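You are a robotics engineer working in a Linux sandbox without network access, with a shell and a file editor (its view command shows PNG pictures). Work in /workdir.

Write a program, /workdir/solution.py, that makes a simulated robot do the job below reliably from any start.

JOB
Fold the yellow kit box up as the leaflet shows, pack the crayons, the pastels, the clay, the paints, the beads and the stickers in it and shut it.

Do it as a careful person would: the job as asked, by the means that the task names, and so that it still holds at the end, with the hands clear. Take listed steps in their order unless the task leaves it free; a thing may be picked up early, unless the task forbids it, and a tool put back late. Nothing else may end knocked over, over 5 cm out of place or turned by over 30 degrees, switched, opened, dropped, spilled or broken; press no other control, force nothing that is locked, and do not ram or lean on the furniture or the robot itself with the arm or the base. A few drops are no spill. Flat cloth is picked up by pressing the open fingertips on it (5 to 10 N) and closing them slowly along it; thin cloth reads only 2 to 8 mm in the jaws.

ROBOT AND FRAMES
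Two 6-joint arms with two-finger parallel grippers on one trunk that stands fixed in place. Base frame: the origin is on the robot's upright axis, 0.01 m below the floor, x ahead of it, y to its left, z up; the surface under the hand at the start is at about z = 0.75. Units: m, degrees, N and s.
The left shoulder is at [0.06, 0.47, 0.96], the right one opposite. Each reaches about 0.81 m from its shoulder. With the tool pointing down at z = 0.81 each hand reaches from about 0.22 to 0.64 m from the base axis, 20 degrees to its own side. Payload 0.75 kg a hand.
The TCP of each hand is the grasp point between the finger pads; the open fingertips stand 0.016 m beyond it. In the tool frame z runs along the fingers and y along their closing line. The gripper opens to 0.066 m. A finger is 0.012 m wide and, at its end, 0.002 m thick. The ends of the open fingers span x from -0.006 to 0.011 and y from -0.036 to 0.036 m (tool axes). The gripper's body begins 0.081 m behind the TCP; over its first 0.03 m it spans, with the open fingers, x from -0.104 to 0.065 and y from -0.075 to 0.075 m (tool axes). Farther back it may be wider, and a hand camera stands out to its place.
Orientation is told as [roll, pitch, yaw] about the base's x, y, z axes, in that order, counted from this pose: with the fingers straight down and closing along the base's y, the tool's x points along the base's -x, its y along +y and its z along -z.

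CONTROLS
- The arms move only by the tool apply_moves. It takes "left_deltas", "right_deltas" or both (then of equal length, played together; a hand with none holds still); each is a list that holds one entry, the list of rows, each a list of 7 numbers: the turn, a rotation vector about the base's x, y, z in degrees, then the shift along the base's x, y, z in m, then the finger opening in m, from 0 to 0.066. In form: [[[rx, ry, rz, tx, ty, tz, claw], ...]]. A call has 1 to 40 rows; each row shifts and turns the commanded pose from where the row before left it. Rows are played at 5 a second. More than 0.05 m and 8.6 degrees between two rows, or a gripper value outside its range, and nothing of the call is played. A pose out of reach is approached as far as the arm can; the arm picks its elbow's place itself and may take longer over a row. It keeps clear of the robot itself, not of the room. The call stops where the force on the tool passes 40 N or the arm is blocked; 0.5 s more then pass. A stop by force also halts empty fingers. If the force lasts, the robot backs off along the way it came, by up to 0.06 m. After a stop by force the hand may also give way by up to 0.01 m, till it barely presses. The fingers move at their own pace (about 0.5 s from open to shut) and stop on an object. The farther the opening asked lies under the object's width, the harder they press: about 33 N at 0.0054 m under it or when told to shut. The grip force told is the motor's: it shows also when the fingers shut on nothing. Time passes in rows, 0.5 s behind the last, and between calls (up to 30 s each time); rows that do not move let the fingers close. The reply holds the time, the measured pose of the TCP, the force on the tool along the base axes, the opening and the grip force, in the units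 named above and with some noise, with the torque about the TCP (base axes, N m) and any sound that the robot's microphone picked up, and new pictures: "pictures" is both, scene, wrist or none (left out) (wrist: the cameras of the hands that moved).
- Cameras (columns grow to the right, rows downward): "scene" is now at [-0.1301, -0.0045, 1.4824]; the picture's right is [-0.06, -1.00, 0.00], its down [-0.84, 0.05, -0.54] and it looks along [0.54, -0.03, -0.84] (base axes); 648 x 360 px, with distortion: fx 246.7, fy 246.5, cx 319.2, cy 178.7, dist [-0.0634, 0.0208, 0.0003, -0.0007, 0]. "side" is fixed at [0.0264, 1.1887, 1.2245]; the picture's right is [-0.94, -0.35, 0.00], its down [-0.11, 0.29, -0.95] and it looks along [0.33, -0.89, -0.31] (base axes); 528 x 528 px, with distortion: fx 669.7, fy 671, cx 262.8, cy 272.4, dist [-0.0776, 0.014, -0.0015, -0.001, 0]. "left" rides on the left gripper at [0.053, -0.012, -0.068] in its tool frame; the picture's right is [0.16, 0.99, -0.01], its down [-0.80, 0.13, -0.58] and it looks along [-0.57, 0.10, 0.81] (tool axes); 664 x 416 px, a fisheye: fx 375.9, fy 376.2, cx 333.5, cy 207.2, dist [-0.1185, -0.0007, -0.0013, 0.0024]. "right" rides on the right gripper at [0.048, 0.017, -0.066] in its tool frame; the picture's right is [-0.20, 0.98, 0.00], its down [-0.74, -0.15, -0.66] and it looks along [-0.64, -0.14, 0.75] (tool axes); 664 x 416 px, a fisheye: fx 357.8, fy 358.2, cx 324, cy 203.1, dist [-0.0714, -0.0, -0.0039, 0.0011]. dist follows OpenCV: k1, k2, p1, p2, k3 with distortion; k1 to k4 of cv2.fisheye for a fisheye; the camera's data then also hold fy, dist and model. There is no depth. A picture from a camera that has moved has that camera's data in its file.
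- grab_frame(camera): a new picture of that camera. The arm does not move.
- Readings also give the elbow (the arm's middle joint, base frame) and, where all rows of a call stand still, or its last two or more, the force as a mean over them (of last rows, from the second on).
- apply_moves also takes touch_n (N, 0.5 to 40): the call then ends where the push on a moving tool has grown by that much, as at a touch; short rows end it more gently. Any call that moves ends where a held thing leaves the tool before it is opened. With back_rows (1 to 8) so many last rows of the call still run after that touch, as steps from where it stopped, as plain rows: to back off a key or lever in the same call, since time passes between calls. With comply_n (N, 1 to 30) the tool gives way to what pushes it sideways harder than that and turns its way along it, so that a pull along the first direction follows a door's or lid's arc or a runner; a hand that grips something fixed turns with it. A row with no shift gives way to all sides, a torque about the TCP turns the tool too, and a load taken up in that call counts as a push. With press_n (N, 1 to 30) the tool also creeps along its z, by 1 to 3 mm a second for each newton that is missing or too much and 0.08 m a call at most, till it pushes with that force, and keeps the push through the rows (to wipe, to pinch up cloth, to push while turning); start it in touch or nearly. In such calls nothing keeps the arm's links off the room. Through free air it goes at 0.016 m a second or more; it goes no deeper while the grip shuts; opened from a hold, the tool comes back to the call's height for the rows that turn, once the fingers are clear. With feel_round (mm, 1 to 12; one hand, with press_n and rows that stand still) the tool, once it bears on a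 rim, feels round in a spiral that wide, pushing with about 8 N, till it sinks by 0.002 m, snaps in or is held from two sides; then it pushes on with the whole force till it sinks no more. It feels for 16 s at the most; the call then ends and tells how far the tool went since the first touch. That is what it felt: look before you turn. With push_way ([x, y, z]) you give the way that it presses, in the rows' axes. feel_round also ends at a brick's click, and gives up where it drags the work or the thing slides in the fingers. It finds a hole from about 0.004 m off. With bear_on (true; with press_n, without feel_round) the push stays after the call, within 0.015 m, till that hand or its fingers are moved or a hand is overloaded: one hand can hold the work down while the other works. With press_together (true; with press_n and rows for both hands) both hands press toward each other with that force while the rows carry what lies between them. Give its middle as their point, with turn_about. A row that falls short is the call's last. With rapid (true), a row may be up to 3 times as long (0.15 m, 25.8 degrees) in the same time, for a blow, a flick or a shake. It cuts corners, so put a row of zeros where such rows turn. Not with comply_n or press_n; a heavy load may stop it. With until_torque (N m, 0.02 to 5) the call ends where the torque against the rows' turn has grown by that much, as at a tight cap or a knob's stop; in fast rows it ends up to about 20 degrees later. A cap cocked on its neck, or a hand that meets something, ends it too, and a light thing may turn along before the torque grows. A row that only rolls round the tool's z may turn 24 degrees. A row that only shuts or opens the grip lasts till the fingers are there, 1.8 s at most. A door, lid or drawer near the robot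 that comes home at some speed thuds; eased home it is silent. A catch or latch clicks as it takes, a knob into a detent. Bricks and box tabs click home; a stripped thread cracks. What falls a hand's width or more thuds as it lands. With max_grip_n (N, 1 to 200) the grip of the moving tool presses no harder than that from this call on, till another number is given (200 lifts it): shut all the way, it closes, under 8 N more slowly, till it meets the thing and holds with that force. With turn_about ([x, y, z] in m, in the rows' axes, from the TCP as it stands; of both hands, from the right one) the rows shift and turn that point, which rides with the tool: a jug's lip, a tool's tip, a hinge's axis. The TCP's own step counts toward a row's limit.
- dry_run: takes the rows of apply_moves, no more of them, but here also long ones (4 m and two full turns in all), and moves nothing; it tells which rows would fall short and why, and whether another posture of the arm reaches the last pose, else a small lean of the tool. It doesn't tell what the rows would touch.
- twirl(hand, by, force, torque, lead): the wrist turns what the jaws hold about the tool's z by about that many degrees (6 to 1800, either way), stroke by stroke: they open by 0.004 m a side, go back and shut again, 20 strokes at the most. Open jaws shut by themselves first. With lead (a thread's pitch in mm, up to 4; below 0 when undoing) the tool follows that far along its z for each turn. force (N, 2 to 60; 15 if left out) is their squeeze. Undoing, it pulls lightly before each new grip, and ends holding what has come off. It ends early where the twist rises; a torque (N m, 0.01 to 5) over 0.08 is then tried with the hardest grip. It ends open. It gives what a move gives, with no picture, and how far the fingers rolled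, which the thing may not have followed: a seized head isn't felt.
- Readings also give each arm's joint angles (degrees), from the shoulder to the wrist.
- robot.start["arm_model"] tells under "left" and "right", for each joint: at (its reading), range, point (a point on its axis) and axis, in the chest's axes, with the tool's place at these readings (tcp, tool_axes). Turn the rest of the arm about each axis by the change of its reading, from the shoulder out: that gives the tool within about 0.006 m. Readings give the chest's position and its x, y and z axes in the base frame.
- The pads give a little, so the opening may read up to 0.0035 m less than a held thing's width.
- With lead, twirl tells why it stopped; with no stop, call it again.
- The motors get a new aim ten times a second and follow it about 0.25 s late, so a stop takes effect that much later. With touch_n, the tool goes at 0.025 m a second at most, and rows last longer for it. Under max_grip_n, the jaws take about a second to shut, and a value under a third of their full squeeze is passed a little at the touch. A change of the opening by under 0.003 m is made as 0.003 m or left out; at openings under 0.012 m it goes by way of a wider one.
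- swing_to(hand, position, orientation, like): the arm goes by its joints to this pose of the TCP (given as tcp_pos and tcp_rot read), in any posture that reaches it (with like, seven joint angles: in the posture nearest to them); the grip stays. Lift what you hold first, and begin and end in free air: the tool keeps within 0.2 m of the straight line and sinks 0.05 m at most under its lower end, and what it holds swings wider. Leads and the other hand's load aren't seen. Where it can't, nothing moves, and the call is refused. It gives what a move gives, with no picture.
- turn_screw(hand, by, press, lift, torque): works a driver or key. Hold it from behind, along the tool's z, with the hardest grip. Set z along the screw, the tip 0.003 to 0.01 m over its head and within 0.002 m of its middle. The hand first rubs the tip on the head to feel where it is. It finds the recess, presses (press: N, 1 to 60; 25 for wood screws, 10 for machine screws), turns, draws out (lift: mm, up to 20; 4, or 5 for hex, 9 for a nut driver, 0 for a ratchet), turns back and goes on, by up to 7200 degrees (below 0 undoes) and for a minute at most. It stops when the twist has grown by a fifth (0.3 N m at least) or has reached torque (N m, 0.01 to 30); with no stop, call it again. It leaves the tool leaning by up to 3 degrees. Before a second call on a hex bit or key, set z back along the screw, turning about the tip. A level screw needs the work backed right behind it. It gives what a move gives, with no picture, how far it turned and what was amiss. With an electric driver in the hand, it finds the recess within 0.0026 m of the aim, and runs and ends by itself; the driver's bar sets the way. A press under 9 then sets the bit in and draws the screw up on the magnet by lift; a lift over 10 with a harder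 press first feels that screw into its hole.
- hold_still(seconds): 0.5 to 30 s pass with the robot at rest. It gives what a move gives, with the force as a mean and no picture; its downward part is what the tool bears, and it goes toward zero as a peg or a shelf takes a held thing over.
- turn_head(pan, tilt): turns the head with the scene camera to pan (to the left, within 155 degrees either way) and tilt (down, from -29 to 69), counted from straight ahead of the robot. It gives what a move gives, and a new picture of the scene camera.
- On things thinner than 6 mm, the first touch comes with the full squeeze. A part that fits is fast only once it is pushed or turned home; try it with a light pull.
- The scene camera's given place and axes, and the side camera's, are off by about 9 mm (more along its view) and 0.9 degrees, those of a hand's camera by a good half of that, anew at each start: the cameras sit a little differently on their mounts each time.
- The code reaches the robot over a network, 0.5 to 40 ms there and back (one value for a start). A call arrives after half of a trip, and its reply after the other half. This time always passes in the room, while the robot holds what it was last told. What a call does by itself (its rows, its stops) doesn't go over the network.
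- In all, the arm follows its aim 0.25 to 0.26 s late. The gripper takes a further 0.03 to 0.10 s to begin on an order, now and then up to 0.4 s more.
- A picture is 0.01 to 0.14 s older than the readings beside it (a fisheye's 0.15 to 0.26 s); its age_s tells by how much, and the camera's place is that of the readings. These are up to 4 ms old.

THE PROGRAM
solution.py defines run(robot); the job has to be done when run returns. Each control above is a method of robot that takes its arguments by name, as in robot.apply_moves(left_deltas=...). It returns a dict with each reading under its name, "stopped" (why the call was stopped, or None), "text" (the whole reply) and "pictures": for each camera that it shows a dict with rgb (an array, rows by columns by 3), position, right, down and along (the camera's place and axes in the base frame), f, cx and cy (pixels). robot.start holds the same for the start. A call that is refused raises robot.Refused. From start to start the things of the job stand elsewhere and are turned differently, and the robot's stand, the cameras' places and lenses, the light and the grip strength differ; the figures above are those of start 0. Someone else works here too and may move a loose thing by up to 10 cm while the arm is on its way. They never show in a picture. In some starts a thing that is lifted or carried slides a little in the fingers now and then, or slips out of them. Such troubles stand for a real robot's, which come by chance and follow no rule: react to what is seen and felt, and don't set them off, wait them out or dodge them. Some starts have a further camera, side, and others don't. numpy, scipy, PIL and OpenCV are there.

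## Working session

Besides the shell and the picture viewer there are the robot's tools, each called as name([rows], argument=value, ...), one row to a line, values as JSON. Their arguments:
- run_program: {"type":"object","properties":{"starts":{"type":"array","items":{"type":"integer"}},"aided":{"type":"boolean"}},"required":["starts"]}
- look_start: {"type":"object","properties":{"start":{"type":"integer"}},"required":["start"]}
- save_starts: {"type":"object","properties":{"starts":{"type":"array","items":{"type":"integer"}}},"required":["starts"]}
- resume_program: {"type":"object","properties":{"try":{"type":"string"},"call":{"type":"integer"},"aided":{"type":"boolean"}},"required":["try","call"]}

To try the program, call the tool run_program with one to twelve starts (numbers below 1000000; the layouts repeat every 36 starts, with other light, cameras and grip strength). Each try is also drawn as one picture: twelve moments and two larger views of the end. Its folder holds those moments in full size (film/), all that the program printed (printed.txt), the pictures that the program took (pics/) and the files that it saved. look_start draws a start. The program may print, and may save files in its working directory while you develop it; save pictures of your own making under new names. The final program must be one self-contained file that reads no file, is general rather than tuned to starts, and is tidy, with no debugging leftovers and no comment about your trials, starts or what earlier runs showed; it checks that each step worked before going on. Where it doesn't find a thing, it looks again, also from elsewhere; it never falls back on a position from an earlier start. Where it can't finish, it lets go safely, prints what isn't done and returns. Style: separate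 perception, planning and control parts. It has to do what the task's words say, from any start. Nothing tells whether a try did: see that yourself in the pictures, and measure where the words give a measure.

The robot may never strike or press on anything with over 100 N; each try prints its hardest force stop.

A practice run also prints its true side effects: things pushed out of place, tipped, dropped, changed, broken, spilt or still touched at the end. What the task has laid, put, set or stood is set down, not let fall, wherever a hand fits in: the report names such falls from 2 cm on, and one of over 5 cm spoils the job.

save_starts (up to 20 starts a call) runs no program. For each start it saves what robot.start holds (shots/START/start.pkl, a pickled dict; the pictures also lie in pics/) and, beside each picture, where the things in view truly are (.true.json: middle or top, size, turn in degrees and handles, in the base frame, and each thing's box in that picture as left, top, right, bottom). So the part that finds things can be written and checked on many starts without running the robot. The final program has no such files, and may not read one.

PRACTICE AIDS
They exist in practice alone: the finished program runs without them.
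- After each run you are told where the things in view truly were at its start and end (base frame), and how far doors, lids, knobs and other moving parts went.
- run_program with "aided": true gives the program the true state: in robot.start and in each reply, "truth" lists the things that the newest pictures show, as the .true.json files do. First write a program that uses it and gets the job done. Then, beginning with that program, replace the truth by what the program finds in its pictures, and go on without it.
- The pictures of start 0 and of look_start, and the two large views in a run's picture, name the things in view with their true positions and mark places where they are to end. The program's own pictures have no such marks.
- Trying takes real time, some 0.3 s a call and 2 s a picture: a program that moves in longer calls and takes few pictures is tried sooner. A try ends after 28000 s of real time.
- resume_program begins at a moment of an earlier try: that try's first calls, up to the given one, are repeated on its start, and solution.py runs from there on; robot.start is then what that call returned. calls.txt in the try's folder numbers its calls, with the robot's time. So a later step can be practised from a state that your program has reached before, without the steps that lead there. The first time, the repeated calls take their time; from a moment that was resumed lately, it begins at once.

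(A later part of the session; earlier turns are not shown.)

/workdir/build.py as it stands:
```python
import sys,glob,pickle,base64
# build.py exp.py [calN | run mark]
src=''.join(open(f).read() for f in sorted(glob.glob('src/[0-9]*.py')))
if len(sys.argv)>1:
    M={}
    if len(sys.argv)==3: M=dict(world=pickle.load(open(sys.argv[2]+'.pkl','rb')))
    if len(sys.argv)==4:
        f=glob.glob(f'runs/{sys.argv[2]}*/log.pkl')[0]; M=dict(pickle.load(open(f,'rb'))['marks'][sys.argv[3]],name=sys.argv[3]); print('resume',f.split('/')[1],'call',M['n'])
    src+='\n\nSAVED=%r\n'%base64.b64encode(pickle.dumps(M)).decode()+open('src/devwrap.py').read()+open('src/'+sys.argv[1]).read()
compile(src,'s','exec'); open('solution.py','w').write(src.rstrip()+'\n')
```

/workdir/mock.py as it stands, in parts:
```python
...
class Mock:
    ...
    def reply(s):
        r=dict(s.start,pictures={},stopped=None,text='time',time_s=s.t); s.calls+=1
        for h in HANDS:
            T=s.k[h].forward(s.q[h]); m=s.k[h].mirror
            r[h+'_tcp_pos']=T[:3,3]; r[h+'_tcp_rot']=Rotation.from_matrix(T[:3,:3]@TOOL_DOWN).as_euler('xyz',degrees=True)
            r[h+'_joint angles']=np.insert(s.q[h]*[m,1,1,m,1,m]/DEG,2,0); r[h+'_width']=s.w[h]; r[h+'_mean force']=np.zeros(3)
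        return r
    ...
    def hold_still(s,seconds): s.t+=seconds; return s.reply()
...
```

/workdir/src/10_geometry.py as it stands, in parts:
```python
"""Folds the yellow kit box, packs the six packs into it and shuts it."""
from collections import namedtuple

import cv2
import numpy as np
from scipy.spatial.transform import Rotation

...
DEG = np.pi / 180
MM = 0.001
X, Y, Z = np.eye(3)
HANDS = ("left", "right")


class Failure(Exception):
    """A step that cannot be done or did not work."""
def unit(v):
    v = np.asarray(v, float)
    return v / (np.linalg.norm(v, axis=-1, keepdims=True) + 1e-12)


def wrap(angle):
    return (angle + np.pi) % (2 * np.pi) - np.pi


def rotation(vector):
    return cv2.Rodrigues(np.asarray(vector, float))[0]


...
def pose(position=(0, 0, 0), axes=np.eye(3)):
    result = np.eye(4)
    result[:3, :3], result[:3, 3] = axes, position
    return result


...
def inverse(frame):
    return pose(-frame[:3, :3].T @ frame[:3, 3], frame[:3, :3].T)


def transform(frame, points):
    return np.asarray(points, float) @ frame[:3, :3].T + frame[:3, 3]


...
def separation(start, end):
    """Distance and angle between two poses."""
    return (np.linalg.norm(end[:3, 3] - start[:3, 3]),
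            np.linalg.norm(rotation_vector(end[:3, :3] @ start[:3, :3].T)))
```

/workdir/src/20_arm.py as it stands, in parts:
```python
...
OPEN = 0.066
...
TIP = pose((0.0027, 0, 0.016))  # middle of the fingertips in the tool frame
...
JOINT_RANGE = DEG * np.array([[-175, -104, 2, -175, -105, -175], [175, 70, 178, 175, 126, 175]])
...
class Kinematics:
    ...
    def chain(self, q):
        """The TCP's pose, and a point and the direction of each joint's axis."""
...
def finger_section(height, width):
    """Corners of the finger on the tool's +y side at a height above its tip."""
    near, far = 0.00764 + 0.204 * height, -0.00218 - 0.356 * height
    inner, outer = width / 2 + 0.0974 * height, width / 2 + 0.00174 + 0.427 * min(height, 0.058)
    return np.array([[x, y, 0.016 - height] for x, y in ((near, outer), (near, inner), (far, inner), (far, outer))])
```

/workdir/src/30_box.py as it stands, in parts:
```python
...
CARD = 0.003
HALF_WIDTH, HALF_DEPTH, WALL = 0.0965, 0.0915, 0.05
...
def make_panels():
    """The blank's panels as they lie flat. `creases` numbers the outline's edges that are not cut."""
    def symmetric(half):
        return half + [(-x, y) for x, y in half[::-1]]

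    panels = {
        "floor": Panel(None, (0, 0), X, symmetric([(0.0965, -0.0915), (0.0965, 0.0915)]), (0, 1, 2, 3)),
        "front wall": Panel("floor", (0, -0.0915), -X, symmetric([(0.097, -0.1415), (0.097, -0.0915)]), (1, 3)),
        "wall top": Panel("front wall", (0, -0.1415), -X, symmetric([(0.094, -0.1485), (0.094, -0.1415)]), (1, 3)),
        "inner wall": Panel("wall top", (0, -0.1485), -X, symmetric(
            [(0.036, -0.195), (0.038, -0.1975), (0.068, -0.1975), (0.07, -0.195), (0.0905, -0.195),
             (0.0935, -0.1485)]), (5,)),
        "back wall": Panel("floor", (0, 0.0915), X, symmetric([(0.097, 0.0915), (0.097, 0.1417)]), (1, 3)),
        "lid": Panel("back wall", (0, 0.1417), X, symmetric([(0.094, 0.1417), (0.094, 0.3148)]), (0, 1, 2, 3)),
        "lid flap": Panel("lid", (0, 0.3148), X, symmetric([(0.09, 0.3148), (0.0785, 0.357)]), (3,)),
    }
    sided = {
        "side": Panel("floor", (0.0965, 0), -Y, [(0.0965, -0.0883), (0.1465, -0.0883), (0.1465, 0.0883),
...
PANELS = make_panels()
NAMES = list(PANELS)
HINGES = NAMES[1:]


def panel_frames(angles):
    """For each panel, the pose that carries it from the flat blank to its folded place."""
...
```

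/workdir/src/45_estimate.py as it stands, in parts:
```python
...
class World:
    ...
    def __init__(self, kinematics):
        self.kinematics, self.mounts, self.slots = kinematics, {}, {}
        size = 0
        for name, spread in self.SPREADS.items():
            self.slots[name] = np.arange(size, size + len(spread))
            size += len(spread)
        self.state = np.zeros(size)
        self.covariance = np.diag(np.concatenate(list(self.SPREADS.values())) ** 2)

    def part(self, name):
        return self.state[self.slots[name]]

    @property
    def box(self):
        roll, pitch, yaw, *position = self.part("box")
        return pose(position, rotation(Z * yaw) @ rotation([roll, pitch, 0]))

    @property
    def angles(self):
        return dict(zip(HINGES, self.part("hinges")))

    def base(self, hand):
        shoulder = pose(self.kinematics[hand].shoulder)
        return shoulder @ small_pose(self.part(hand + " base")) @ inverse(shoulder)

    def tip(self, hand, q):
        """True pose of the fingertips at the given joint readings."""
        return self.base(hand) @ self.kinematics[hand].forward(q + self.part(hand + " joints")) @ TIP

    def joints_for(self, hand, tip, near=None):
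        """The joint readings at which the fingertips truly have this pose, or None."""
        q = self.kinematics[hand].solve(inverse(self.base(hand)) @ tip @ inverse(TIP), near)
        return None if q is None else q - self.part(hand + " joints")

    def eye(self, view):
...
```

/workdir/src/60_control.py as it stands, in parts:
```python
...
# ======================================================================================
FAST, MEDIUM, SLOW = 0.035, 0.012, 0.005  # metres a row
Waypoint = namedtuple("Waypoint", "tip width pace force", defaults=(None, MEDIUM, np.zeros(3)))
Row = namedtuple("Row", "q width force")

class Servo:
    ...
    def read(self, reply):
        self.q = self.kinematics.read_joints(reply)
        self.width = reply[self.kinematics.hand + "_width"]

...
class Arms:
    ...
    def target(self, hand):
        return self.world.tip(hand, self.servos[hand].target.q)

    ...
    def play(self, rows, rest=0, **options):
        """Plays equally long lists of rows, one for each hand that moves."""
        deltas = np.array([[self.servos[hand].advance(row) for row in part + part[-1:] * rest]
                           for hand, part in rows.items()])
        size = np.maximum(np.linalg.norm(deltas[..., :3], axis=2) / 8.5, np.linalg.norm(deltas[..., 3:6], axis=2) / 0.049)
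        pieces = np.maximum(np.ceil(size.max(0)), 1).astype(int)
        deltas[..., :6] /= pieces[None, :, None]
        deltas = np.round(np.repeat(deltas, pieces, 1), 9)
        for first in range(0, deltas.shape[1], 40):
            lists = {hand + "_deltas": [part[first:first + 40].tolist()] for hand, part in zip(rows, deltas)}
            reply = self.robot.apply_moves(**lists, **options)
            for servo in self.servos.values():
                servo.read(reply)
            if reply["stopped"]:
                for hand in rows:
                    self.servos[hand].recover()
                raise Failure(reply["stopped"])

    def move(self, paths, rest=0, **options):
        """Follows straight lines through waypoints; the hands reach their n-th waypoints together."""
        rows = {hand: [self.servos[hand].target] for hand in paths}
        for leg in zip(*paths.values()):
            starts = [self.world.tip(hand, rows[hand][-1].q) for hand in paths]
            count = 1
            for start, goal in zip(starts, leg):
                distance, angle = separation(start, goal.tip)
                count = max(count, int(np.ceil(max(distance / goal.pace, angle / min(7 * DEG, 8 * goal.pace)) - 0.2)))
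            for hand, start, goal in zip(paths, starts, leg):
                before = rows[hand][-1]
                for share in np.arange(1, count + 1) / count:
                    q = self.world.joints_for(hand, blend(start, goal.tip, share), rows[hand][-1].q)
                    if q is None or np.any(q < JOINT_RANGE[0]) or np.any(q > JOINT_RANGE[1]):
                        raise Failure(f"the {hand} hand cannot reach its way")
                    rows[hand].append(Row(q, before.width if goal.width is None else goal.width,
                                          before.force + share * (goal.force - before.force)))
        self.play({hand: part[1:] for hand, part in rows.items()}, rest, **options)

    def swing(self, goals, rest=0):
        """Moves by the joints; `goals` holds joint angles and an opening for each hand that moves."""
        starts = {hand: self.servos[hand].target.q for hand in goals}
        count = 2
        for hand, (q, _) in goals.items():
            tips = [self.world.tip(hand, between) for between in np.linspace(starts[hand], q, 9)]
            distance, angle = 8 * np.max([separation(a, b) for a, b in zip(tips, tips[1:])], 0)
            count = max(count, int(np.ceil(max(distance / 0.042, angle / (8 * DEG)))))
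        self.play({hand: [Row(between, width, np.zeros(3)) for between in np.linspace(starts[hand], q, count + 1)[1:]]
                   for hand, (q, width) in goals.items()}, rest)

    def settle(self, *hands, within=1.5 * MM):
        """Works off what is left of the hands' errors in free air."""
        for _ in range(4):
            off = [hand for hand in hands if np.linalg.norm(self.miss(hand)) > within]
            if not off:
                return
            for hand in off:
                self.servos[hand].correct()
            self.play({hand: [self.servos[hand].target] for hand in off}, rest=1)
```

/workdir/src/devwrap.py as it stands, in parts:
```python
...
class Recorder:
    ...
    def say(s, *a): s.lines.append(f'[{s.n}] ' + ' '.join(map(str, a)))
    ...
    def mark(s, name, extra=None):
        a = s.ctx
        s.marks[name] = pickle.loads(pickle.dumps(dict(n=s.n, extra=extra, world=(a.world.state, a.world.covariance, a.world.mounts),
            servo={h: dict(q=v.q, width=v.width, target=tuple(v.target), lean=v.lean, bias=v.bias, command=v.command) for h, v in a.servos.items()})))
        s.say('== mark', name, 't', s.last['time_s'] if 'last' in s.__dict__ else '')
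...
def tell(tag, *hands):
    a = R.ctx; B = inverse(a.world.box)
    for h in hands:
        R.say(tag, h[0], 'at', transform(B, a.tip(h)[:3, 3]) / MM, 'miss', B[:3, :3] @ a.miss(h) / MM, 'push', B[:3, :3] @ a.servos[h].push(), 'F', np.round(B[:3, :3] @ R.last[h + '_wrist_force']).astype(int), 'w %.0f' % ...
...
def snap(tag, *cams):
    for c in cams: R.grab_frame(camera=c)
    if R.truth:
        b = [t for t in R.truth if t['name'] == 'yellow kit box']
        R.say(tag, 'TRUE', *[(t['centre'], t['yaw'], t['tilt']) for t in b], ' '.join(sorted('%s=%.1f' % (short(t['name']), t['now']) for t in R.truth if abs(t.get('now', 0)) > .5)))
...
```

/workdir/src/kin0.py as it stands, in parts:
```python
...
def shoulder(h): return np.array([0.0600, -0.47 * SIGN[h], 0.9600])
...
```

View /workdir/v/m.png

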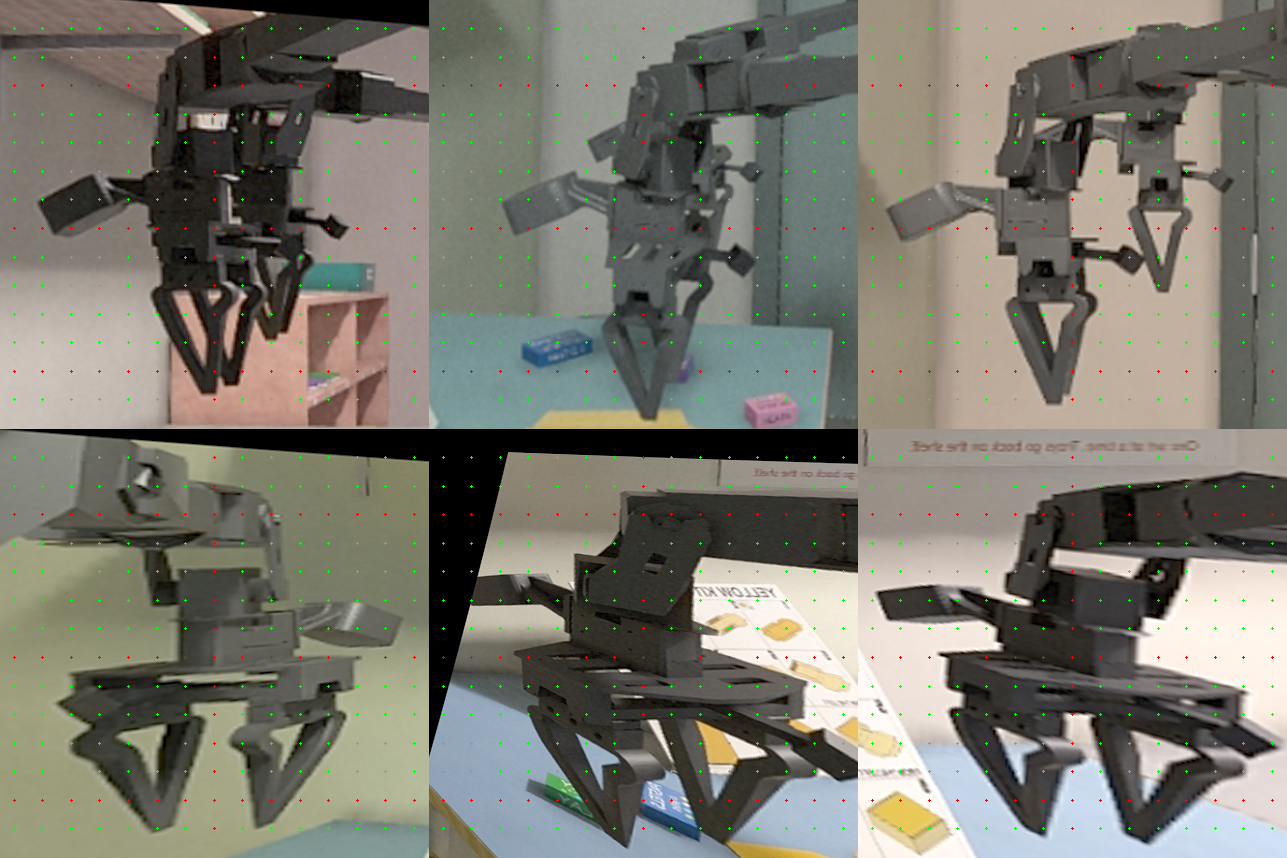

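```bash
cd /workdir && cat > src/50_plan.py <<'EOF'
# ======================================================================================
# Planning: reach and clearance
# ======================================================================================
FAST, MEDIUM, SLOW = 0.035, 0.012, 0.005  # metres a row
Waypoint = namedtuple("Waypoint", "tip width pace force angles", defaults=(MEDIUM, np.zeros(3), None))
Plan = namedtuple("Plan", "cost hand stroke joints spheres choice")
PARKED = {"left": DEG * np.array([-15, 5, 80, 0, 85, 0]), "right": DEG * np.array([15, 5, 80, 0, 85, 0])}
LEAST_CLEARANCE, GOOD_CLEARANCE = 1 * MM, 18 * MM


def shortfall(value, good, worst):
    """0 where a value is good, rising to 1 where it is at its worst."""
    return np.sum(np.maximum((good - np.asarray(value)) / (good - worst), 0) ** 2)


def posture_cost(q):
    margins = np.minimum(q - JOINT_RANGE[0], JOINT_RANGE[1] - q) / DEG
    if margins.min() < 4 or q[2] < 24 * DEG or q[4] < 5 * DEG:
        return np.inf
    return shortfall(margins, 25, 4) + 2 * shortfall(q[2] / DEG, 60, 24) + shortfall(q[4] / DEG, 25, 5)


def sphere_gap(first, second):
    return np.min(cdist(first[:, :3], second[:, :3]) - first[:, 3:] - second[:, 3])


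class Planner:
    """Picks, among the ways to do a stroke, one that is well within reach and clear of everything else.

    A stroke is a dict of phases, each a list of waypoints. It begins and ends in free air.
    """

    def __init__(self, world):
        self.world, self.known_solids = world, {}

    def spheres(self, hand, q, width):
        """Spheres around the fingers, the hand and the forearm: x, y, z, radius."""
        tcp, points, _ = self.world.kinematics[hand].chain(q + self.world.part(hand + " joints"))
        local = hand_spheres(width, self.world.mounts[hand])
        centres = np.r_[transform(tcp, local[:, :3]), np.linspace(points[3], points[2], 7)[1:]]
        return np.c_[transform(self.world.base(hand), centres), np.r_[local[:, 3], np.full(6, 0.038)]]

    def clearance(self, spheres, touched=(), angles=None):
        """Least distance to the table and the things on it; the fingers may touch those that are named."""
        key = tuple(np.round(list(angles.values()), 3)) + tuple(angles) if angles else ()
        if key not in self.known_solids:
            solids = self.world.solids(angles or {})
            self.known_solids[key] = (list(solids), np.array([inverse(solid.pose) for solid in solids.values()]),
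                                      np.array([solid.size / 2 for solid in solids.values()]))
        names, frames, halves = self.known_solids[key]
        local = spheres[:, :3] @ frames[:, :3, :3].transpose(0, 2, 1) + frames[:, None, :3, 3]
        gaps = np.linalg.norm(np.maximum(np.abs(local) - halves[:, None], 0), axis=2) - spheres[:, 3]
        gaps[[name in touched for name in names], :FINGER_SPHERES] = np.inf
        heights = spheres[:, 2] - spheres[:, 3] - self.world.table
        return min(gaps.min(), heights[FINGER_SPHERES if touched else 0:].min())

    def rate(self, hand, stroke, touched, near, choice):
        waypoints = [waypoint for phase in stroke.values() for waypoint in phase]
        joints, posture = [], 0
        for waypoint in waypoints:
            q = self.world.joints_for(hand, waypoint.tip, joints[-1] if joints else None)
            posture = np.inf if q is None else max(posture, posture_cost(q))
            if posture == np.inf:
                return None
            joints.append(q)
        spheres, clearance = [], np.inf
        for waypoint, q in zip(waypoints, joints):
            spheres.append(self.spheres(hand, q, waypoint.width))
            clearance = min(clearance, self.clearance(spheres[-1], touched, waypoint.angles))
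            if clearance < LEAST_CLEARANCE:
                return None
        cost = posture + 3 * shortfall(clearance, GOOD_CLEARANCE, 0) + 0.03 * np.abs(joints[0] - near).sum()
        return Plan(cost, hand, stroke, joints, np.concatenate(spheres), choice)

    def plans(self, hand, make, choices, touched, near, dislike=lambda **choice: 0):
        """All feasible strokes that `make` gives for the combinations of choices, the best first."""
        found = []
        for values in itertools.product(*choices.values()):
            choice = dict(zip(choices, values))
            plan = self.rate(hand, make(**choice), touched, near, choice)
            if plan:
                found.append(plan._replace(cost=plan.cost + dislike(**choice)))
        return sorted(found, key=lambda plan: plan.cost)

    @staticmethod
    def pair(workers, holders):
        """The best plans for a working and a holding hand that keep clear of each other."""
        best, least = None, np.inf
        for worker in workers:
            for holder in holders:
                if worker.cost + holder.cost >= least:
                    break
                if sphere_gap(worker.spheres[::11], holder.spheres) < 8 * MM:
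                    continue
                gap = sphere_gap(worker.spheres, holder.spheres)
                cost = worker.cost + holder.cost + 3 * shortfall(gap, 35 * MM, 8 * MM)
                if gap > 8 * MM and cost < least:
                    best, least = (worker, holder), cost
        if best is None:
            raise Failure("there is no room for both hands")
        return best

    def lifted(self, hand, q, height):
        """Joints at which the hand has risen and drawn back a little toward its shoulder."""
        tip = self.world.tip(hand, q)
        back = unit((self.world.kinematics[hand].shoulder - tip[:3, 3]) * [1, 1, 0])
        raised = self.world.joints_for(hand, pose(height * (Z + 0.3 * back)) @ tip, q)
        return q if raised is None or posture_cost(raised) == np.inf else raised

    def route(self, starts, goals):
        """Stations (joints and opening for both hands) of a clear way through free air."""
        goals = {**starts, **goals}
        ways = {}
        for hand in HANDS:
            (first, opening), (last, width) = starts[hand], goals[hand]
            ways[hand] = [[first, first, last, last], [first, last, last, last], [first, first, first, last]]
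            for height in (0.04, 0.1):
                up, over = self.lifted(hand, first, height), self.lifted(hand, last, height)
                ways[hand] += [[first, up, over, last]]
            ways[hand] += [[first, up, PARKED[hand], last], [first, PARKED[hand], over, last]]
            ways[hand] = [self.trace(hand, list(zip(way, (opening, opening, width, width)))) for way in ways[hand]]
        options = []
        for left, right in itertools.product(*ways.values()):
            gaps = np.array([sphere_gap(a, b) for a, b in zip(left.spheres, right.spheres)])
            options.append((left.cost + right.cost + 30 * max(min(gaps[0], gaps[-1], 0.03) - gaps.min(), 0), left, right))
        _, left, right = min(options, key=lambda option: option[0])
        return [dict(zip(HANDS, stations)) for stations in zip(left.stroke[1:], right.stroke[1:])]

    def trace(self, hand, stations):
        states = [(a + share * (b - a), opening + share * (width - opening))
                  for (a, opening), (b, width) in zip(stations, stations[1:]) for share in np.linspace(0, 1, 12)]
        spheres = [self.spheres(hand, *state) for state in states]
        gaps = np.array([self.clearance(each) for each in spheres])
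        length = np.abs(np.diff([q for q, _ in stations], axis=0)).max(1).sum()
        return Plan(0.05 * length + 50 * max(min(gaps[0], gaps[-1], 0.025) - gaps.min(), 0), hand, stations, None, spheres, None)


EOF
cat > src/55_strokes.py <<'EOF'
# ======================================================================================
# Planning: the strokes. Angles that are chosen among are in degrees.
# ======================================================================================
CREASE_TORQUE = 0.66  # N m for each metre of crease
HOLD_FORCE = -15 * Z
HOVER = 0.075
FLIPS = (1, -1)


def tool_axes(pointing, closing):
    along = unit(pointing)
    across = unit(closing - along * (along @ closing))
    return np.stack([np.cross(across, along), across, along], 1)


def leaning(world, hand, point, lean, bearing, spin=0):
    """Tool axes in the box's frame, leaning toward the hand's shoulder or `bearing` degrees off that way."""
    home = transform(inverse(world.box), world.kinematics[hand].shoulder) - point
    toward = rotation(Z * bearing * DEG) @ unit(home * [1, 1, 0])
    axes = tool_axes(-Z * np.cos(lean * DEG) - toward * np.sin(lean * DEG), np.cross(toward, Z))
    return axes @ rotation(Z * spin * DEG)


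def tip_lift(axes):
    """How far the middle of a leaning fingertip is above its lowest corner."""
    return 0.0049 * abs(axes[2, 0])


def waypoint(world, point, axes, width, pace=MEDIUM, force=np.zeros(3), angles=None):
    """A waypoint from a pose and a force in the box's frame."""
    box = world.box
    return Waypoint(box @ pose(point, axes), width, pace, box[:3, :3] @ force, angles)


def holding(world, hand, x, y, lean, bearing, spin):
    """Both fingertips press the flat card onto the table."""
    width = 0.05
    axes = leaning(world, hand, (x, y, 0), lean, bearing, spin)
    point = np.array([x, y, CARD + tip_lift(axes)])
    above = waypoint(world, point + HOVER * Z, axes, width, FAST)
    touching = waypoint(world, point - MM * Z, axes, width, SLOW)
    return {"approach": [above, waypoint(world, point + 0.01 * Z, axes, width, FAST)],
            "press": [touching, touching._replace(force=HOLD_FORCE)],
            "leave": [touching, above]}


class Crease:
    """Places the open hand across a level crease. Points are (outward, up) from the crease."""

    def __init__(self, world, name, along, lean, flip):
        panel = PANELS[name]
        self.world, self.axis, self.outward, self.flip = world, panel.axis, np.cross(Z, panel.axis), flip
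        self.origin = panel.pivot + along * np.abs(panel.axis)
        self.upright = tool_axes(-Z * np.cos(lean * DEG) - np.abs(panel.axis) * np.sin(lean * DEG), flip * self.outward)

    def vector(self, pair):
        return pair[0] * self.outward + pair[1] * Z

    def edge(self, name):
        """How far outward a flat panel ends."""
        outline = PANELS[name].outline - self.origin
        corners = np.c_[outline @ self.axis, outline @ self.outward]
        return max(a[1] + (b[1] - a[1]) * a[0] / (a[0] - b[0])
                   for a, b in zip(corners, np.roll(corners, -1, 0)) if a[0] * b[0] <= 0 and a[0] != b[0])

    def place(self, finger, point, tilt, width=OPEN, **more):
        """The tip of the outer (+1) or inner (-1) finger at a point, the hand tilted outward."""
        axes = rotation(-self.axis * tilt * DEG) @ self.upright
        middle = self.origin + self.vector(point) - finger * self.flip * axes[:, 1] * width / 2
        return waypoint(self.world, middle + tip_lift(axes) * Z, axes, width, **more)

    def pinch(self, length):
        """One finger stands inside the crease; the other closes on the cut edge and rolls it up."""
        gap = 0.35 * (OPEN - length)
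        foot, held = np.array([length + gap - OPEN, 0.5 * MM]), OPEN - gap
        down = self.place(-1, foot, 2.5, pace=SLOW)
        rolled = self.place(-1, foot, -15)
        return {"approach": [self.place(-1, foot + (0, HOVER), 2.5, pace=FAST),
                             self.place(-1, foot + (0, 0.01), 2.5, pace=FAST)],
                "press": [down, down._replace(force=HOLD_FORCE)],
                "pinch": [self.place(-1, foot, 2.5, held, force=HOLD_FORCE)],
                "roll": [self.place(-1, foot, -15, held - MM, pace=SLOW, force=HOLD_FORCE)],
                "release": [rolled._replace(force=HOLD_FORCE), rolled, self.place(-1, foot + (0.002, 0.005), 0)]}

    def push(self, edge, direction, tilt, force=0.0, gap=0.0, overlap=0.011, **more):
        """The outer finger behind a panel that ends at `edge` and runs at the angle `direction`."""
        face = max(direction, (84.5 - tilt) * DEG)
        point = edge - overlap * polar(face) - (CARD / 2 + gap) * polar(face + np.pi / 2)
        point[1] = max(point[1], MM)
        return self.place(1, point, tilt, force=self.vector(force * polar(direction + np.pi / 2)), **more)


def crease_length(name):
    return np.ptp(PANELS[name].outline @ PANELS[name].axis)


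def steps(start, end, size):
    return np.linspace(start, end, max(2, int(np.ceil(abs(end - start) / size)) + 1))


def flap_folding(world, name, bend, press, along, lean, flip, first_tilt, last_tilt):
    """Lifts a flap off the table if it is flat, and folds it over to the angle `bend`."""
    crease = Crease(world, name, along, lean, flip)
    length, start = crease.edge(name), world.angles[name]
    force = CREASE_TORQUE * crease_length(name) / length

    def at(angle, **more):
        tilt = np.interp(angle / DEG, (40, 120), (first_tilt, last_tilt))
        return crease.push(length * polar(angle), angle, tilt, angles={name: angle}, **more)

    if start < 9 * DEG:
        stroke, start = crease.pinch(length), 12 * DEG
    else:
        stroke = {"approach": [raised(at(start, gap=0.008), 0.05), at(start, gap=0.008)]}
    rest = 0.55 * bend
    stroke["fold"] = ([at(start, gap=0.004)]
                      + [at(angle, force=force * min(1, 0.3 + angle - start)) for angle in steps(start, bend, 12 * DEG)]
                      + [at(bend, force=force + press)])
    stroke["unload"] = [at(angle) for angle in steps(bend, rest, 20 * DEG)] + [at(rest, gap=0.006)]
    stroke["leave"] = [raised(stroke["unload"][-1], 0.04)]
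    return stroke


def raised(start, height):
    return start._replace(tip=pose(height * Z) @ start.tip, pace=FAST, force=np.zeros(3))


def ear_folding(world, hand, name, bend, lean, bearing, spin):
    """The shut fingers sweep an ear of an upright side wall inward to the angle `bend`."""
    panel = PANELS[name]
    contact = panel.pivot + 0.04 * np.cross(Z, panel.axis) + 0.003 * np.sign(panel.pivot[0]) * X
    axes = leaning(world, hand, panel.pivot, lean, bearing, spin)
    wedge = SHUT_FINGERS @ axes.T
    wedge = wedge[wedge[:, 2] < 0.02]
    force = CREASE_TORQUE * crease_length(name) / 0.04

    def at(angle, push=0.0, gap=0.0):
        frame = panel_frames({**world.angles, name: angle})[name]
        normal = frame[:3, 2]
        point = transform(frame, contact) - normal * (CARD / 2 + gap + np.max(wedge @ normal))
        return waypoint(world, point, axes, 0.0, force=push * normal, angles={name: angle})

    start, rest = world.angles[name], 0.55 * bend
    return {"approach": [raised(at(start, gap=0.01), 0.045), at(start, gap=0.01)],
            "fold": [at(angle, force) for angle in steps(start, bend, 15 * DEG)],
            "unload": [at(angle) for angle in steps(bend, rest, 20 * DEG)] + [at(rest, gap=0.006)],
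            "leave": [raised(at(rest, gap=0.006), 0.045)]}


def front_chain(wall, curl):
    """With the front wall at one angle and the two creases above it sharing another: angles, edge, direction."""
    angles = {"front wall": wall, "wall top": curl / 2, "inner wall": curl / 2}
    edge = WALL * polar(wall) + 0.007 * polar(wall + curl / 2) + 0.0465 * polar(wall + curl)
    return angles, edge, wall + curl


def front_raising(world, along, lean, flip, first_tilt, last_tilt):
    """Lifts the end of the front flaps, stands the front wall up and curls the inner wall over."""
    stroke = {}
    crease = Crease(world, "front wall", along, lean, flip)

    def at(wall, curl, **more):
        angles, edge, direction = front_chain(wall * DEG, curl * DEG)
        tilt = np.interp(wall + curl, (50, 180), (first_tilt, last_tilt))
        return crease.push(edge, direction, tilt, overlap=0.015, angles=angles, **more)

    top = Crease(world, "wall top", along, lean, flip)
    stroke = top.pinch(top.edge("inner wall"))
    path = [(0, 14), (8, 18), (18, 24), (30, 32), (42, 42), (54, 54), (66, 66), (78, 80), (88, 95), (90, 110), (90, 125), (90, 140)]
    stroke["fold"] = [at(*path[0], gap=0.004)] + [at(*state, force=np.interp(state[1], (14, 30, 80, 110), (0, 1.2, 1.5, 3))) for state in path]
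    stroke["unload"] = [at(*state) for state in ((90, 120), (85, 100), (70, 90), (55, 80), (45, 70))] + [at(45, 70, gap=0.008)]
    stroke["leave"] = [raised(stroke["unload"][-1], 0.03)]
    return stroke


def front_locking(world, along, lean, flip, tilt):
    """The inner finger rolls the inner wall down over the ears; the fingers then squeeze its tabs home."""
    crease = Crease(world, "front wall", along, lean, flip)

    def at(wall, curl, width, force=0.0, gap=0.0):
        angles, edge, direction = front_chain(wall * DEG, curl * DEG)
        normal = polar(direction + np.pi / 2)
        point = edge - 0.014 * polar(direction) - (CARD / 2 + gap) * normal
        return crease.place(-1, point, np.interp(wall + curl, (150, 240), (tilt, 0)), width,
                            force=crease.vector(force * normal), angles=angles)

    wall, curl = world.angles["front wall"] / DEG, (world.angles["wall top"] + world.angles["inner wall"]) / DEG
    path = [(wall + share * (90 - wall), curl + share * (max(curl, 100) - curl)) for share in np.linspace(0, 1, 5)]
    angles = front_chain(np.pi / 2, np.pi)[0]
    middle = np.array([-0.0035, 0.016])
    return {"approach": [raised(at(wall, curl, OPEN, gap=0.012), 0.02), at(wall, curl, OPEN, gap=0.012)],
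            "fold": [at(*state, OPEN, 1.0) for state in path] + [at(90, angle, OPEN, 3) for angle in (115, 130, 145)],
            "close": [at(90, 145, 0.034, 3), at(90, 160, 0.025, 1), at(90, 170, 0.018)],
            "squeeze": [crease.place(0, middle, 0, 0.01, angles=angles)],
            "leave": [crease.place(0, middle, 0, 0.04, angles=angles), crease.place(0, middle + (0, 0.06), 0, 0.04, angles=angles)]}


EOF
python3 - <<'EOF'
import re
def sub(f,a,b):
    s=open(f).read(); assert a in s,(f,a); open(f,'w').write(s.replace(a,b,1))
sub('src/10_geometry.py','from collections import namedtuple\n','import itertools\nfrom collections import namedtuple\nfrom functools import partial\n')
sub('src/10_geometry.py','from scipy.spatial.transform','from scipy.spatial.distance import cdist\nfrom scipy.spatial.transform')
sub('src/10_geometry.py','HANDS = ("left", "right")\n','HANDS = ("left", "right")\nSolid = namedtuple("Solid", "pose size")\n')
sub('src/10_geometry.py','def wrap(angle):','def polar(angle):\n    return np.array([np.cos(angle), np.sin(angle)])\n\n\ndef wrap(angle):')
open('src/20_arm.py','a').write('''FINGER = MM * np.array([(2.4, 2, 12, 5), (1.6, 4.5, 2, 8), (6, 8, -12, 8), (-5, 8, -12, 8), (9, 12, -27, 10),
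                        (-11, 12, -27, 10), (12, 16, -44, 13), (-15, 16, -44, 13)])
FINGER_SPHERES = 2 * len(FINGER)
BODY = MM * np.array([(x, y, -80, 19) for x in (-11, 13) for y in (-60, -30, 0, 30, 60)]
                     + [(-5, 0, -112, 36), (-5, 0, -152, 36), (0, 0, -200, 45), (-50, 0, -120, 20), (-82, 0, -108, 29)])
SHUT_FINGERS = np.concatenate([finger_section(height, 0) * [1, side, 1] - TIP[:3, 3]
                               for height in np.arange(0, 0.06, MM) for side in (1, -1)])


def hand_spheres(width, mount):
    """Spheres around the fingers, the gripper's body and its camera, in the tool frame."""
    finger = FINGER + [0, width / 2, 0, 0]
    return np.r_[finger, finger * [1, -1, 1, 1], BODY, [[*(mount[:3, 3] - 0.008 * mount[:3, 2]), 0.017]]]


''')
sub('src/45_estimate.py','self.kinematics, self.mounts, self.slots = kinematics, {}, {}','self.kinematics, self.mounts, self.things, self.slots = kinematics, {}, {}, {}')
sub('src/45_estimate.py','''    def base(self, hand):''','''    @property
    def table(self):
        return self.part("box")[5]

    def expect(self, angles):
        for name, angle in angles.items():
            self.state[self.slots["hinges"][HINGES.index(name)]] = angle

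    def solids(self, angles):
        """The box's panels, with some of its angles changed, and the other things on the table."""
        box, frames = self.box, panel_frames({**self.angles, **angles})
        return {**{name: Solid(box @ frames[name] @ flat.pose, flat.size) for name, flat in FLAT_SOLIDS.items()},
                **self.things}

    def base(self, hand):''')
sub('src/30_box.py','HINGES = NAMES[1:]\n','''HINGES = NAMES[1:]
FLAT_SOLIDS = {name: Solid(pose((panel.outline.min(0) + panel.outline.max(0)) / 2), np.ptp(panel.outline, axis=0) + CARD * Z)
               for name, panel in PANELS.items()}
''')
sub('src/60_control.py','''FAST, MEDIUM, SLOW = 0.035, 0.012, 0.005  # metres a row
Waypoint = namedtuple("Waypoint", "tip width pace force", defaults=(None, MEDIUM, np.zeros(3)))
''','')
sub('src/60_control.py','''Row(q, before.width if goal.width is None else goal.width,
                                          before.force''','''Row(q, before.width + share * (goal.width - before.width),
                                          before.force''')
s=open('src/60_control.py').read()
a=s.index('    def swing(self'); b=s.index('    def settle(')
s=s[:a]+'''    def swing(self, goals, rest=0):
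        """Moves by the joints through free air; `goals` holds joint angles and an opening for a hand."""
        before = {hand: self.servos[hand].target[:2] for hand in HANDS}
        rows = {hand: [] for hand in HANDS}
        for station in Planner(self.world).route(before, goals):
            count = 0
            for hand in HANDS:
                tips = [self.world.tip(hand, q) for q in np.linspace(before[hand][0], station[hand][0], 9)]
                distance, angle = 8 * np.max([separation(a, b) for a, b in zip(tips, tips[1:])], 0)
                count = max(count, int(np.ceil(max(distance / 0.042, angle / (8 * DEG), 1e-3))))
            for hand in HANDS:
                rows[hand] += [Row(q, station[hand][1], np.zeros(3))
                               for q in np.linspace(before[hand][0], station[hand][0], count + 1)[1:]]
            before = station
        self.play({hand: part for hand, part in rows.items()
                   if hand in goals or np.ptp([row.q for row in part], axis=0).max() > 1e-6}, rest)

'''+s[b:]
s=s.replace('''                raise Failure(reply["stopped"])
''','''                raise Failure(reply["stopped"])
        return reply
''').replace("        self.play({hand: part[1:] for hand","        return self.play({hand: part[1:] for hand")
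open('src/60_control.py','w').write(s)
EOF
cat > src/70_job.py <<'EOF'
# ======================================================================================
# The job
# ======================================================================================
SETTING_TIME = 6  # seconds for which a crease is held so that it keeps its share of the bend
KEPT_SHARE = 0.595
LEANS = (-40, -30, -20, -10, 0, 10, 20, 30, 40)
HOLD_SPOTS = {"floor": {"x": (-0.04, 0.0, 0.04), "y": (-0.06, 0.02, 0.06)},
              "lid": {"x": (-0.04, 0.0, 0.04), "y": (0.18, 0.21)},
              "front": {"x": (-0.04, 0.0, 0.04), "y": (-0.04, -0.01)},
              "back": {"x": (-0.04, 0.0, 0.04), "y": (0.06, 0.17)}}


def other(hand):
    return HANDS[1 - HANDS.index(hand)]


def family(name):
    """A panel, its parent and all that hangs on it."""
    members = [name]
    for child in HINGES:
        if PANELS[child].parent in members:
            members.append(child)
    return members + [PANELS[name].parent]


class Job:
    def __init__(self, arms):
        self.arms, self.world, self.robot = arms, arms.world, arms.robot

    def plans(self, hand, make, choices, touched, **more):
        return Planner(self.world).plans(hand, make, choices, touched, self.arms.servos[hand].q, **more)

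    def holders(self, hand, spot):
        flat = [name for name, frame in panel_frames(self.world.angles).items() if frame[2, 2] > 0.99]
        choices = dict(HOLD_SPOTS[spot], lean=(15, 28, 38), bearing=(-50, -25, 0, 25, 50), spin=(0, 180))
        return self.plans(hand, partial(holding, self.world, hand), choices, flat,
                          dislike=lambda lean, **_: (lean / 70) ** 2)

    def play(self, phase, *plans, **options):
        return self.arms.move({plan.hand: plan.stroke[phase] for plan in plans if phase in plan.stroke}, **options)

    def begin(self, *plans):
        self.arms.swing({plan.hand: (plan.joints[0], plan.stroke["approach"][0].width) for plan in plans})
        self.play("approach", *plans, rest=1)
        self.arms.settle(plans[0].hand)

    def pinch(self, worker):
        shut = {phase: [point._replace(width=0.04) for point in worker.stroke[phase]] for phase in ("pinch", "roll")}
        self.arms.move({worker.hand: shut["pinch"]}, rest=5, max_grip_n=8)
        self.arms.move({worker.hand: shut["roll"]}, rest=12)
        self.play("release", worker)

    def fold(self, worker, holder):
        self.begin(worker, holder)
        self.play("press", worker, holder, rest=1)
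        if "pinch" in worker.stroke:
            self.pinch(worker)
        self.play("fold", worker)
        self.robot.hold_still(seconds=SETTING_TIME)
        self.play("unload", worker)
        self.play("leave", worker)
        self.play("leave", holder)

    def fold_flap(self, name, hand, bend, press, alongs):
        choices = dict(along=alongs, lean=LEANS, flip=FLIPS, first_tilt=(5, 20), last_tilt=(-20, 0, 20))
        workers = self.plans(hand, partial(flap_folding, self.world, name, bend, press), choices, family(name),
                             dislike=lambda lean, first_tilt, **_: (lean / 50) ** 2 + (20 - first_tilt) / 40)
        self.fold(*Planner.pair(workers, self.holders(other(hand), PANELS[name].parent)))
        self.world.expect({name: KEPT_SHARE * bend})

    def fold_side(self, side):
        self.fold_flap(side + " side", "left", 148 * DEG, 7, (-0.07, -0.04, -0.01))
        self.world.expect({f"{side} {end} ear": -14 * DEG for end in ("front", "back")})

    def fold_ear(self, name, bend):
        hand, spot = ("left", "back") if "front" in name else ("right", "front")
        choices = dict(lean=(0, 15, 30), bearing=(-40, 0, 40), spin=(-135, -90, -45, 0, 45, 90, 135))
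        workers = self.plans(hand, partial(ear_folding, self.world, hand, name, bend), choices, family(name),
                             dislike=lambda lean, **_: (lean / 50) ** 2)
        self.fold(*Planner.pair(workers, self.holders(other(hand), spot)))
        self.world.expect({name: KEPT_SHARE * bend})

    def raise_front(self):
        choices = dict(along=(-0.025, 0, 0.025), lean=LEANS, flip=FLIPS, first_tilt=(10, 25), last_tilt=(0, 20))
        workers = self.plans("left", partial(front_raising, self.world), choices, family("front wall"),
                             dislike=lambda lean, first_tilt, **_: (lean / 50) ** 2 + (25 - first_tilt) / 40)
        self.fold(*Planner.pair(workers, self.holders("right", "floor")))
        self.world.expect(front_chain(52 * DEG, 83 * DEG)[0])

    def lock_front(self):
        choices = dict(along=(0,), lean=LEANS, flip=FLIPS, tilt=(-10, 0, 10))
        touched = family("front wall") + ["left front ear", "right front ear"]
        workers = self.plans("left", partial(front_locking, self.world), choices, touched,
                             dislike=lambda lean, **_: (lean / 50) ** 2)
        worker, holder = Planner.pair(workers, self.holders("right", "floor"))
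        self.begin(worker, holder)
        self.play("press", holder)
        self.play("fold", worker)
        self.play("close", worker, max_grip_n=25)
        self.arms.move({"left": [worker.stroke["squeeze"][0]._replace(width=0)]}, rest=8)
        self.play("leave", worker)
        self.play("leave", holder)
        self.world.expect({**front_chain(np.pi / 2, np.pi)[0], **{f"{side} {part}": np.pi / 2 for side in HANDS for part in ("side", "front ear")}})


EOF
cat >> src/devwrap.py <<'EOF'
def spy(job, pics=()):
    play = job.play
    def wrapped(phase, *plans, **kw):
        if phase == 'approach':
            for p in plans: R.say('plan', p.hand, '%.2f' % p.cost, p.choice, p.joints[1] / DEG)
        if phase in pics and 'fold' in plans[0].stroke: tell('before ' + phase, plans[0].hand); snap('before ' + phase, plans[0].hand)
        return play(phase, *plans, **kw)
    job.play = wrapped
    return job
EOF
cat > src/e7.py <<'EOF'
def experiment(a, w):
    j = spy(Job(a), ('release', 'unload', 'leave', 'close'))
    j.fold_side('left'); R.mark('s1')
    j.fold_side('right'); R.mark('s2')
    j.fold_ear('left front ear', 135 * DEG); R.mark('e1')
    j.fold_ear('right front ear', 135 * DEG); R.mark('e2')
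    j.raise_front(); R.mark('f1')
    j.lock_front(); R.mark('f2'); snap('end', 'left', 'right', 'side')
EOF
python3 build.py e7.py cal1 && time python3 mock.py 1; grep plan /tmp/mock/say.txt
```

```text
ok time 156 calls 81 pics 18
[1] plan left 1.55 {'along': -0.07, 'lean': -30, 'flip': 1, 'first_tilt': 5, 'last_tilt': 0} [-29.2  55.5  59.8 -33.3  52.9  67.4]
[1] plan right 0.09 {'x': 0.04, 'y': 0.06, 'lean': 15, 'bearing': -25, 'spin': 0} [ 52.1  40.8  84.7 -10.6  40.   33.1]
[19] plan left 0.16 {'along': -0.07, 'lean': -10, 'flip': -1, 'first_tilt': 20, 'last_tilt': 20} [-57.7  36.6  92.6  -3.7  43.1  23.8]
[19] plan right 0.18 {'x': 0.0, 'y': 0.06, 'lean': 15, 'bearing': 50, 'spin': 180} [ 42.1  48.7  69.5  14.9  52.6 115.5]
[37] plan left 0.21 {'lean': 15, 'bearing': 0, 'spin': 0} [-32.3  50.1  63.   -2.9  54.4   5.5]
[37] plan right 0.07 {'x': -0.04, 'y': 0.17, 'lean': 15, 'bearing': 50, 'spin': 180} [ 29.9  45.3  76.7  15.6  49.2 114. ]
[51] plan left 0.03 {'lean': 0, 'bearing': -40, 'spin': -45} [-57.2  32.1  96.1  -1.7  54.2  -3.1]
[51] plan right 0.05 {'x': -0.04, 'y': 0.17, 'lean': 15, 'bearing': 50, 'spin': 180} [ 29.9  45.3  76.7  15.6  49.2 114. ]
[65] plan left 0.44 {'along': 0.025, 'lean': -20, 'flip': 1, 'first_tilt': 25, 'last_tilt': 20} [-34.9  43.7  81.  -18.8  71.2 -36.5]
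[65] plan right 0.36 {'x': -0.04, 'y': 0.06, 'lean': 38, 'bearing': 25, 'spin': 180} [ 37.9  44.8  86.5  53.   23.  101.7]
[83] plan left 0.10 {'along': 0, 'lean': 10, 'flip': 1, 'tilt': 10} [-42.7  26.8  96.4   1.7  45.4 -55.9]
[83] plan right 0.11 {'x': 0.0, 'y': 0.06, 'lean': 15, 'bearing': 25, 'spin': 180} [ 44.2  45.6  75.7   9.5  44.4 144.7]
real	0m8.860s
user	0m8.655s
sys	0m0.108s
```

run_program(starts=[1], aided=true)

```text
start 1: the program ran to its end; ended at 158 s after 83 calls; force stops 0; side effects: none; picture: runs/016_start1/film.png
truly, at the start (base frame, m): yellow kit box middle [0.439, 0.0, 0.75], turned -169.0 degrees; crayons middle [0.403, 0.405, 0.757], turned -76.0 degrees; yellow kit box inside top [0.44, -0.002, 0.752], turned -169.0 degrees; pastels middle [0.587, 0.298, 0.758], turned -150.0 degrees; clay middle [0.333, -0.355, 0.76], turned 172.0 degrees; paints middle [0.335, 0.305, 0.758], turned -150.0 degrees; beads middle [0.621, -0.319, 0.759], turned -76.0 degrees; stickers middle [0.584, -0.494, 0.756], turned -10.0 degrees; yellow kit box right back ear middle [0.342, -0.138, 0.75], turned to 0.0 degrees (shut 90.0, open 0.0); yellow kit box right lid wing middle [0.374, -0.249, 0.75], turned to 0.0 degrees (shut 90.0, open 0.0); yellow kit box back wall middle [0.462, -0.115, 0.75], turned to -0.0 degrees (shut 90.0, open 0.0); yellow kit box lid middle [0.483, -0.225, 0.75], turned to 0.0 degrees (shut 90.0, open 0.0); yellow kit box right front ear middle [0.298, 0.092, 0.75], turned to -0.0 degrees (shut 90.0, open 0.0); yellow kit box front wall middle [0.417, 0.114, 0.75], turned to -0.0 degrees (shut 90.0, open 0.0); yellow kit box wall top middle [0.412, 0.142, 0.75], turned to -0.0 degrees (shut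 90.0, open 0.0); yellow kit box inner wall middle [0.407, 0.17, 0.75], turned to 0.0 degrees (shut 90.0, open 0.0)
truly, at the end (base frame, m): yellow kit box middle [0.458, -0.004, 0.75], turned -174.0 degrees; crayons middle [0.403, 0.405, 0.757], turned -76.0 degrees; yellow kit box inside top [0.458, -0.006, 0.752], turned -174.0 degrees; pastels middle [0.587, 0.298, 0.758], turned -150.0 degrees; clay middle [0.333, -0.355, 0.76], turned 172.0 degrees; paints middle [0.335, 0.305, 0.758], turned -150.0 degrees; beads middle [0.621, -0.319, 0.759], turned -76.0 degrees; stickers middle [0.584, -0.494, 0.756], turned -10.0 degrees; yellow kit box front wall middle [0.446, 0.112, 0.75], turned to 0.4 degrees (shut 90.0, open 0.0); yellow kit box right front ear middle [0.347, 0.102, 0.775], turned to 6.9 degrees (shut 90.0, open 0.0); yellow kit box back wall middle [0.469, -0.121, 0.75], turned to -0.0 degrees (shut 90.0, open 0.0); yellow kit box wall top middle [0.443, 0.14, 0.751], turned to -0.2 degrees (shut 90.0, open 0.0); yellow kit box inner wall middle [0.44, 0.168, 0.751], turned to -0.2 degrees (shut 90.0, open 0.0); yellow kit box right back ear middle [0.367, -0.13, 0.774], turned to -1.3 degrees (shut 90.0, open 0.0); yellow kit box right side middle [0.356, -0.015, 0.775], turned to 76.2 degrees (shut 90.0, open 0.0); yellow kit box left back ear middle [0.59, -0.108, 0.751], turned to 1.3 degrees (shut 90.0, open 0.0)
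truly, parts that move: yellow kit box right back ear turns from 90 (shut) to 0 (open) degrees: 0 at the start, -5.1 to 0 on the way, -1.3 at the end; yellow kit box right lid wing turns from 90 (shut) to 0 (open) degrees: 0 at the start, 0 to 0 on the way, 0 at the end; yellow kit box back wall turns from 90 (shut) to 0 (open) degrees: -0 at the start, -0.1 to 0.1 on the way, -0 at the end; yellow kit box lid turns from 90 (shut) to 0 (open) degrees: 0 at the start, 0 to 0.1 on the way, 0 at the end; yellow kit box right front ear turns from 90 (shut) to 0 (open) degrees: -0 at the start, -5.1 to 8.1 on the way, 6.9 at the end; yellow kit box front wall turns from 90 (shut) to 0 (open) degrees: -0 at the start, -0.8 to 0.4 on the way, 0.4 at the end; yellow kit box wall top turns from 90 (shut) to 0 (open) degrees: -0 at the start, -0.2 to 8.8 on the way, -0.2 at the end; yellow kit box inner wall turns from 90 (shut) to 0 (open) degrees: 0 at the start, -0.2 to 9 on the way, -0.2 at the end
```

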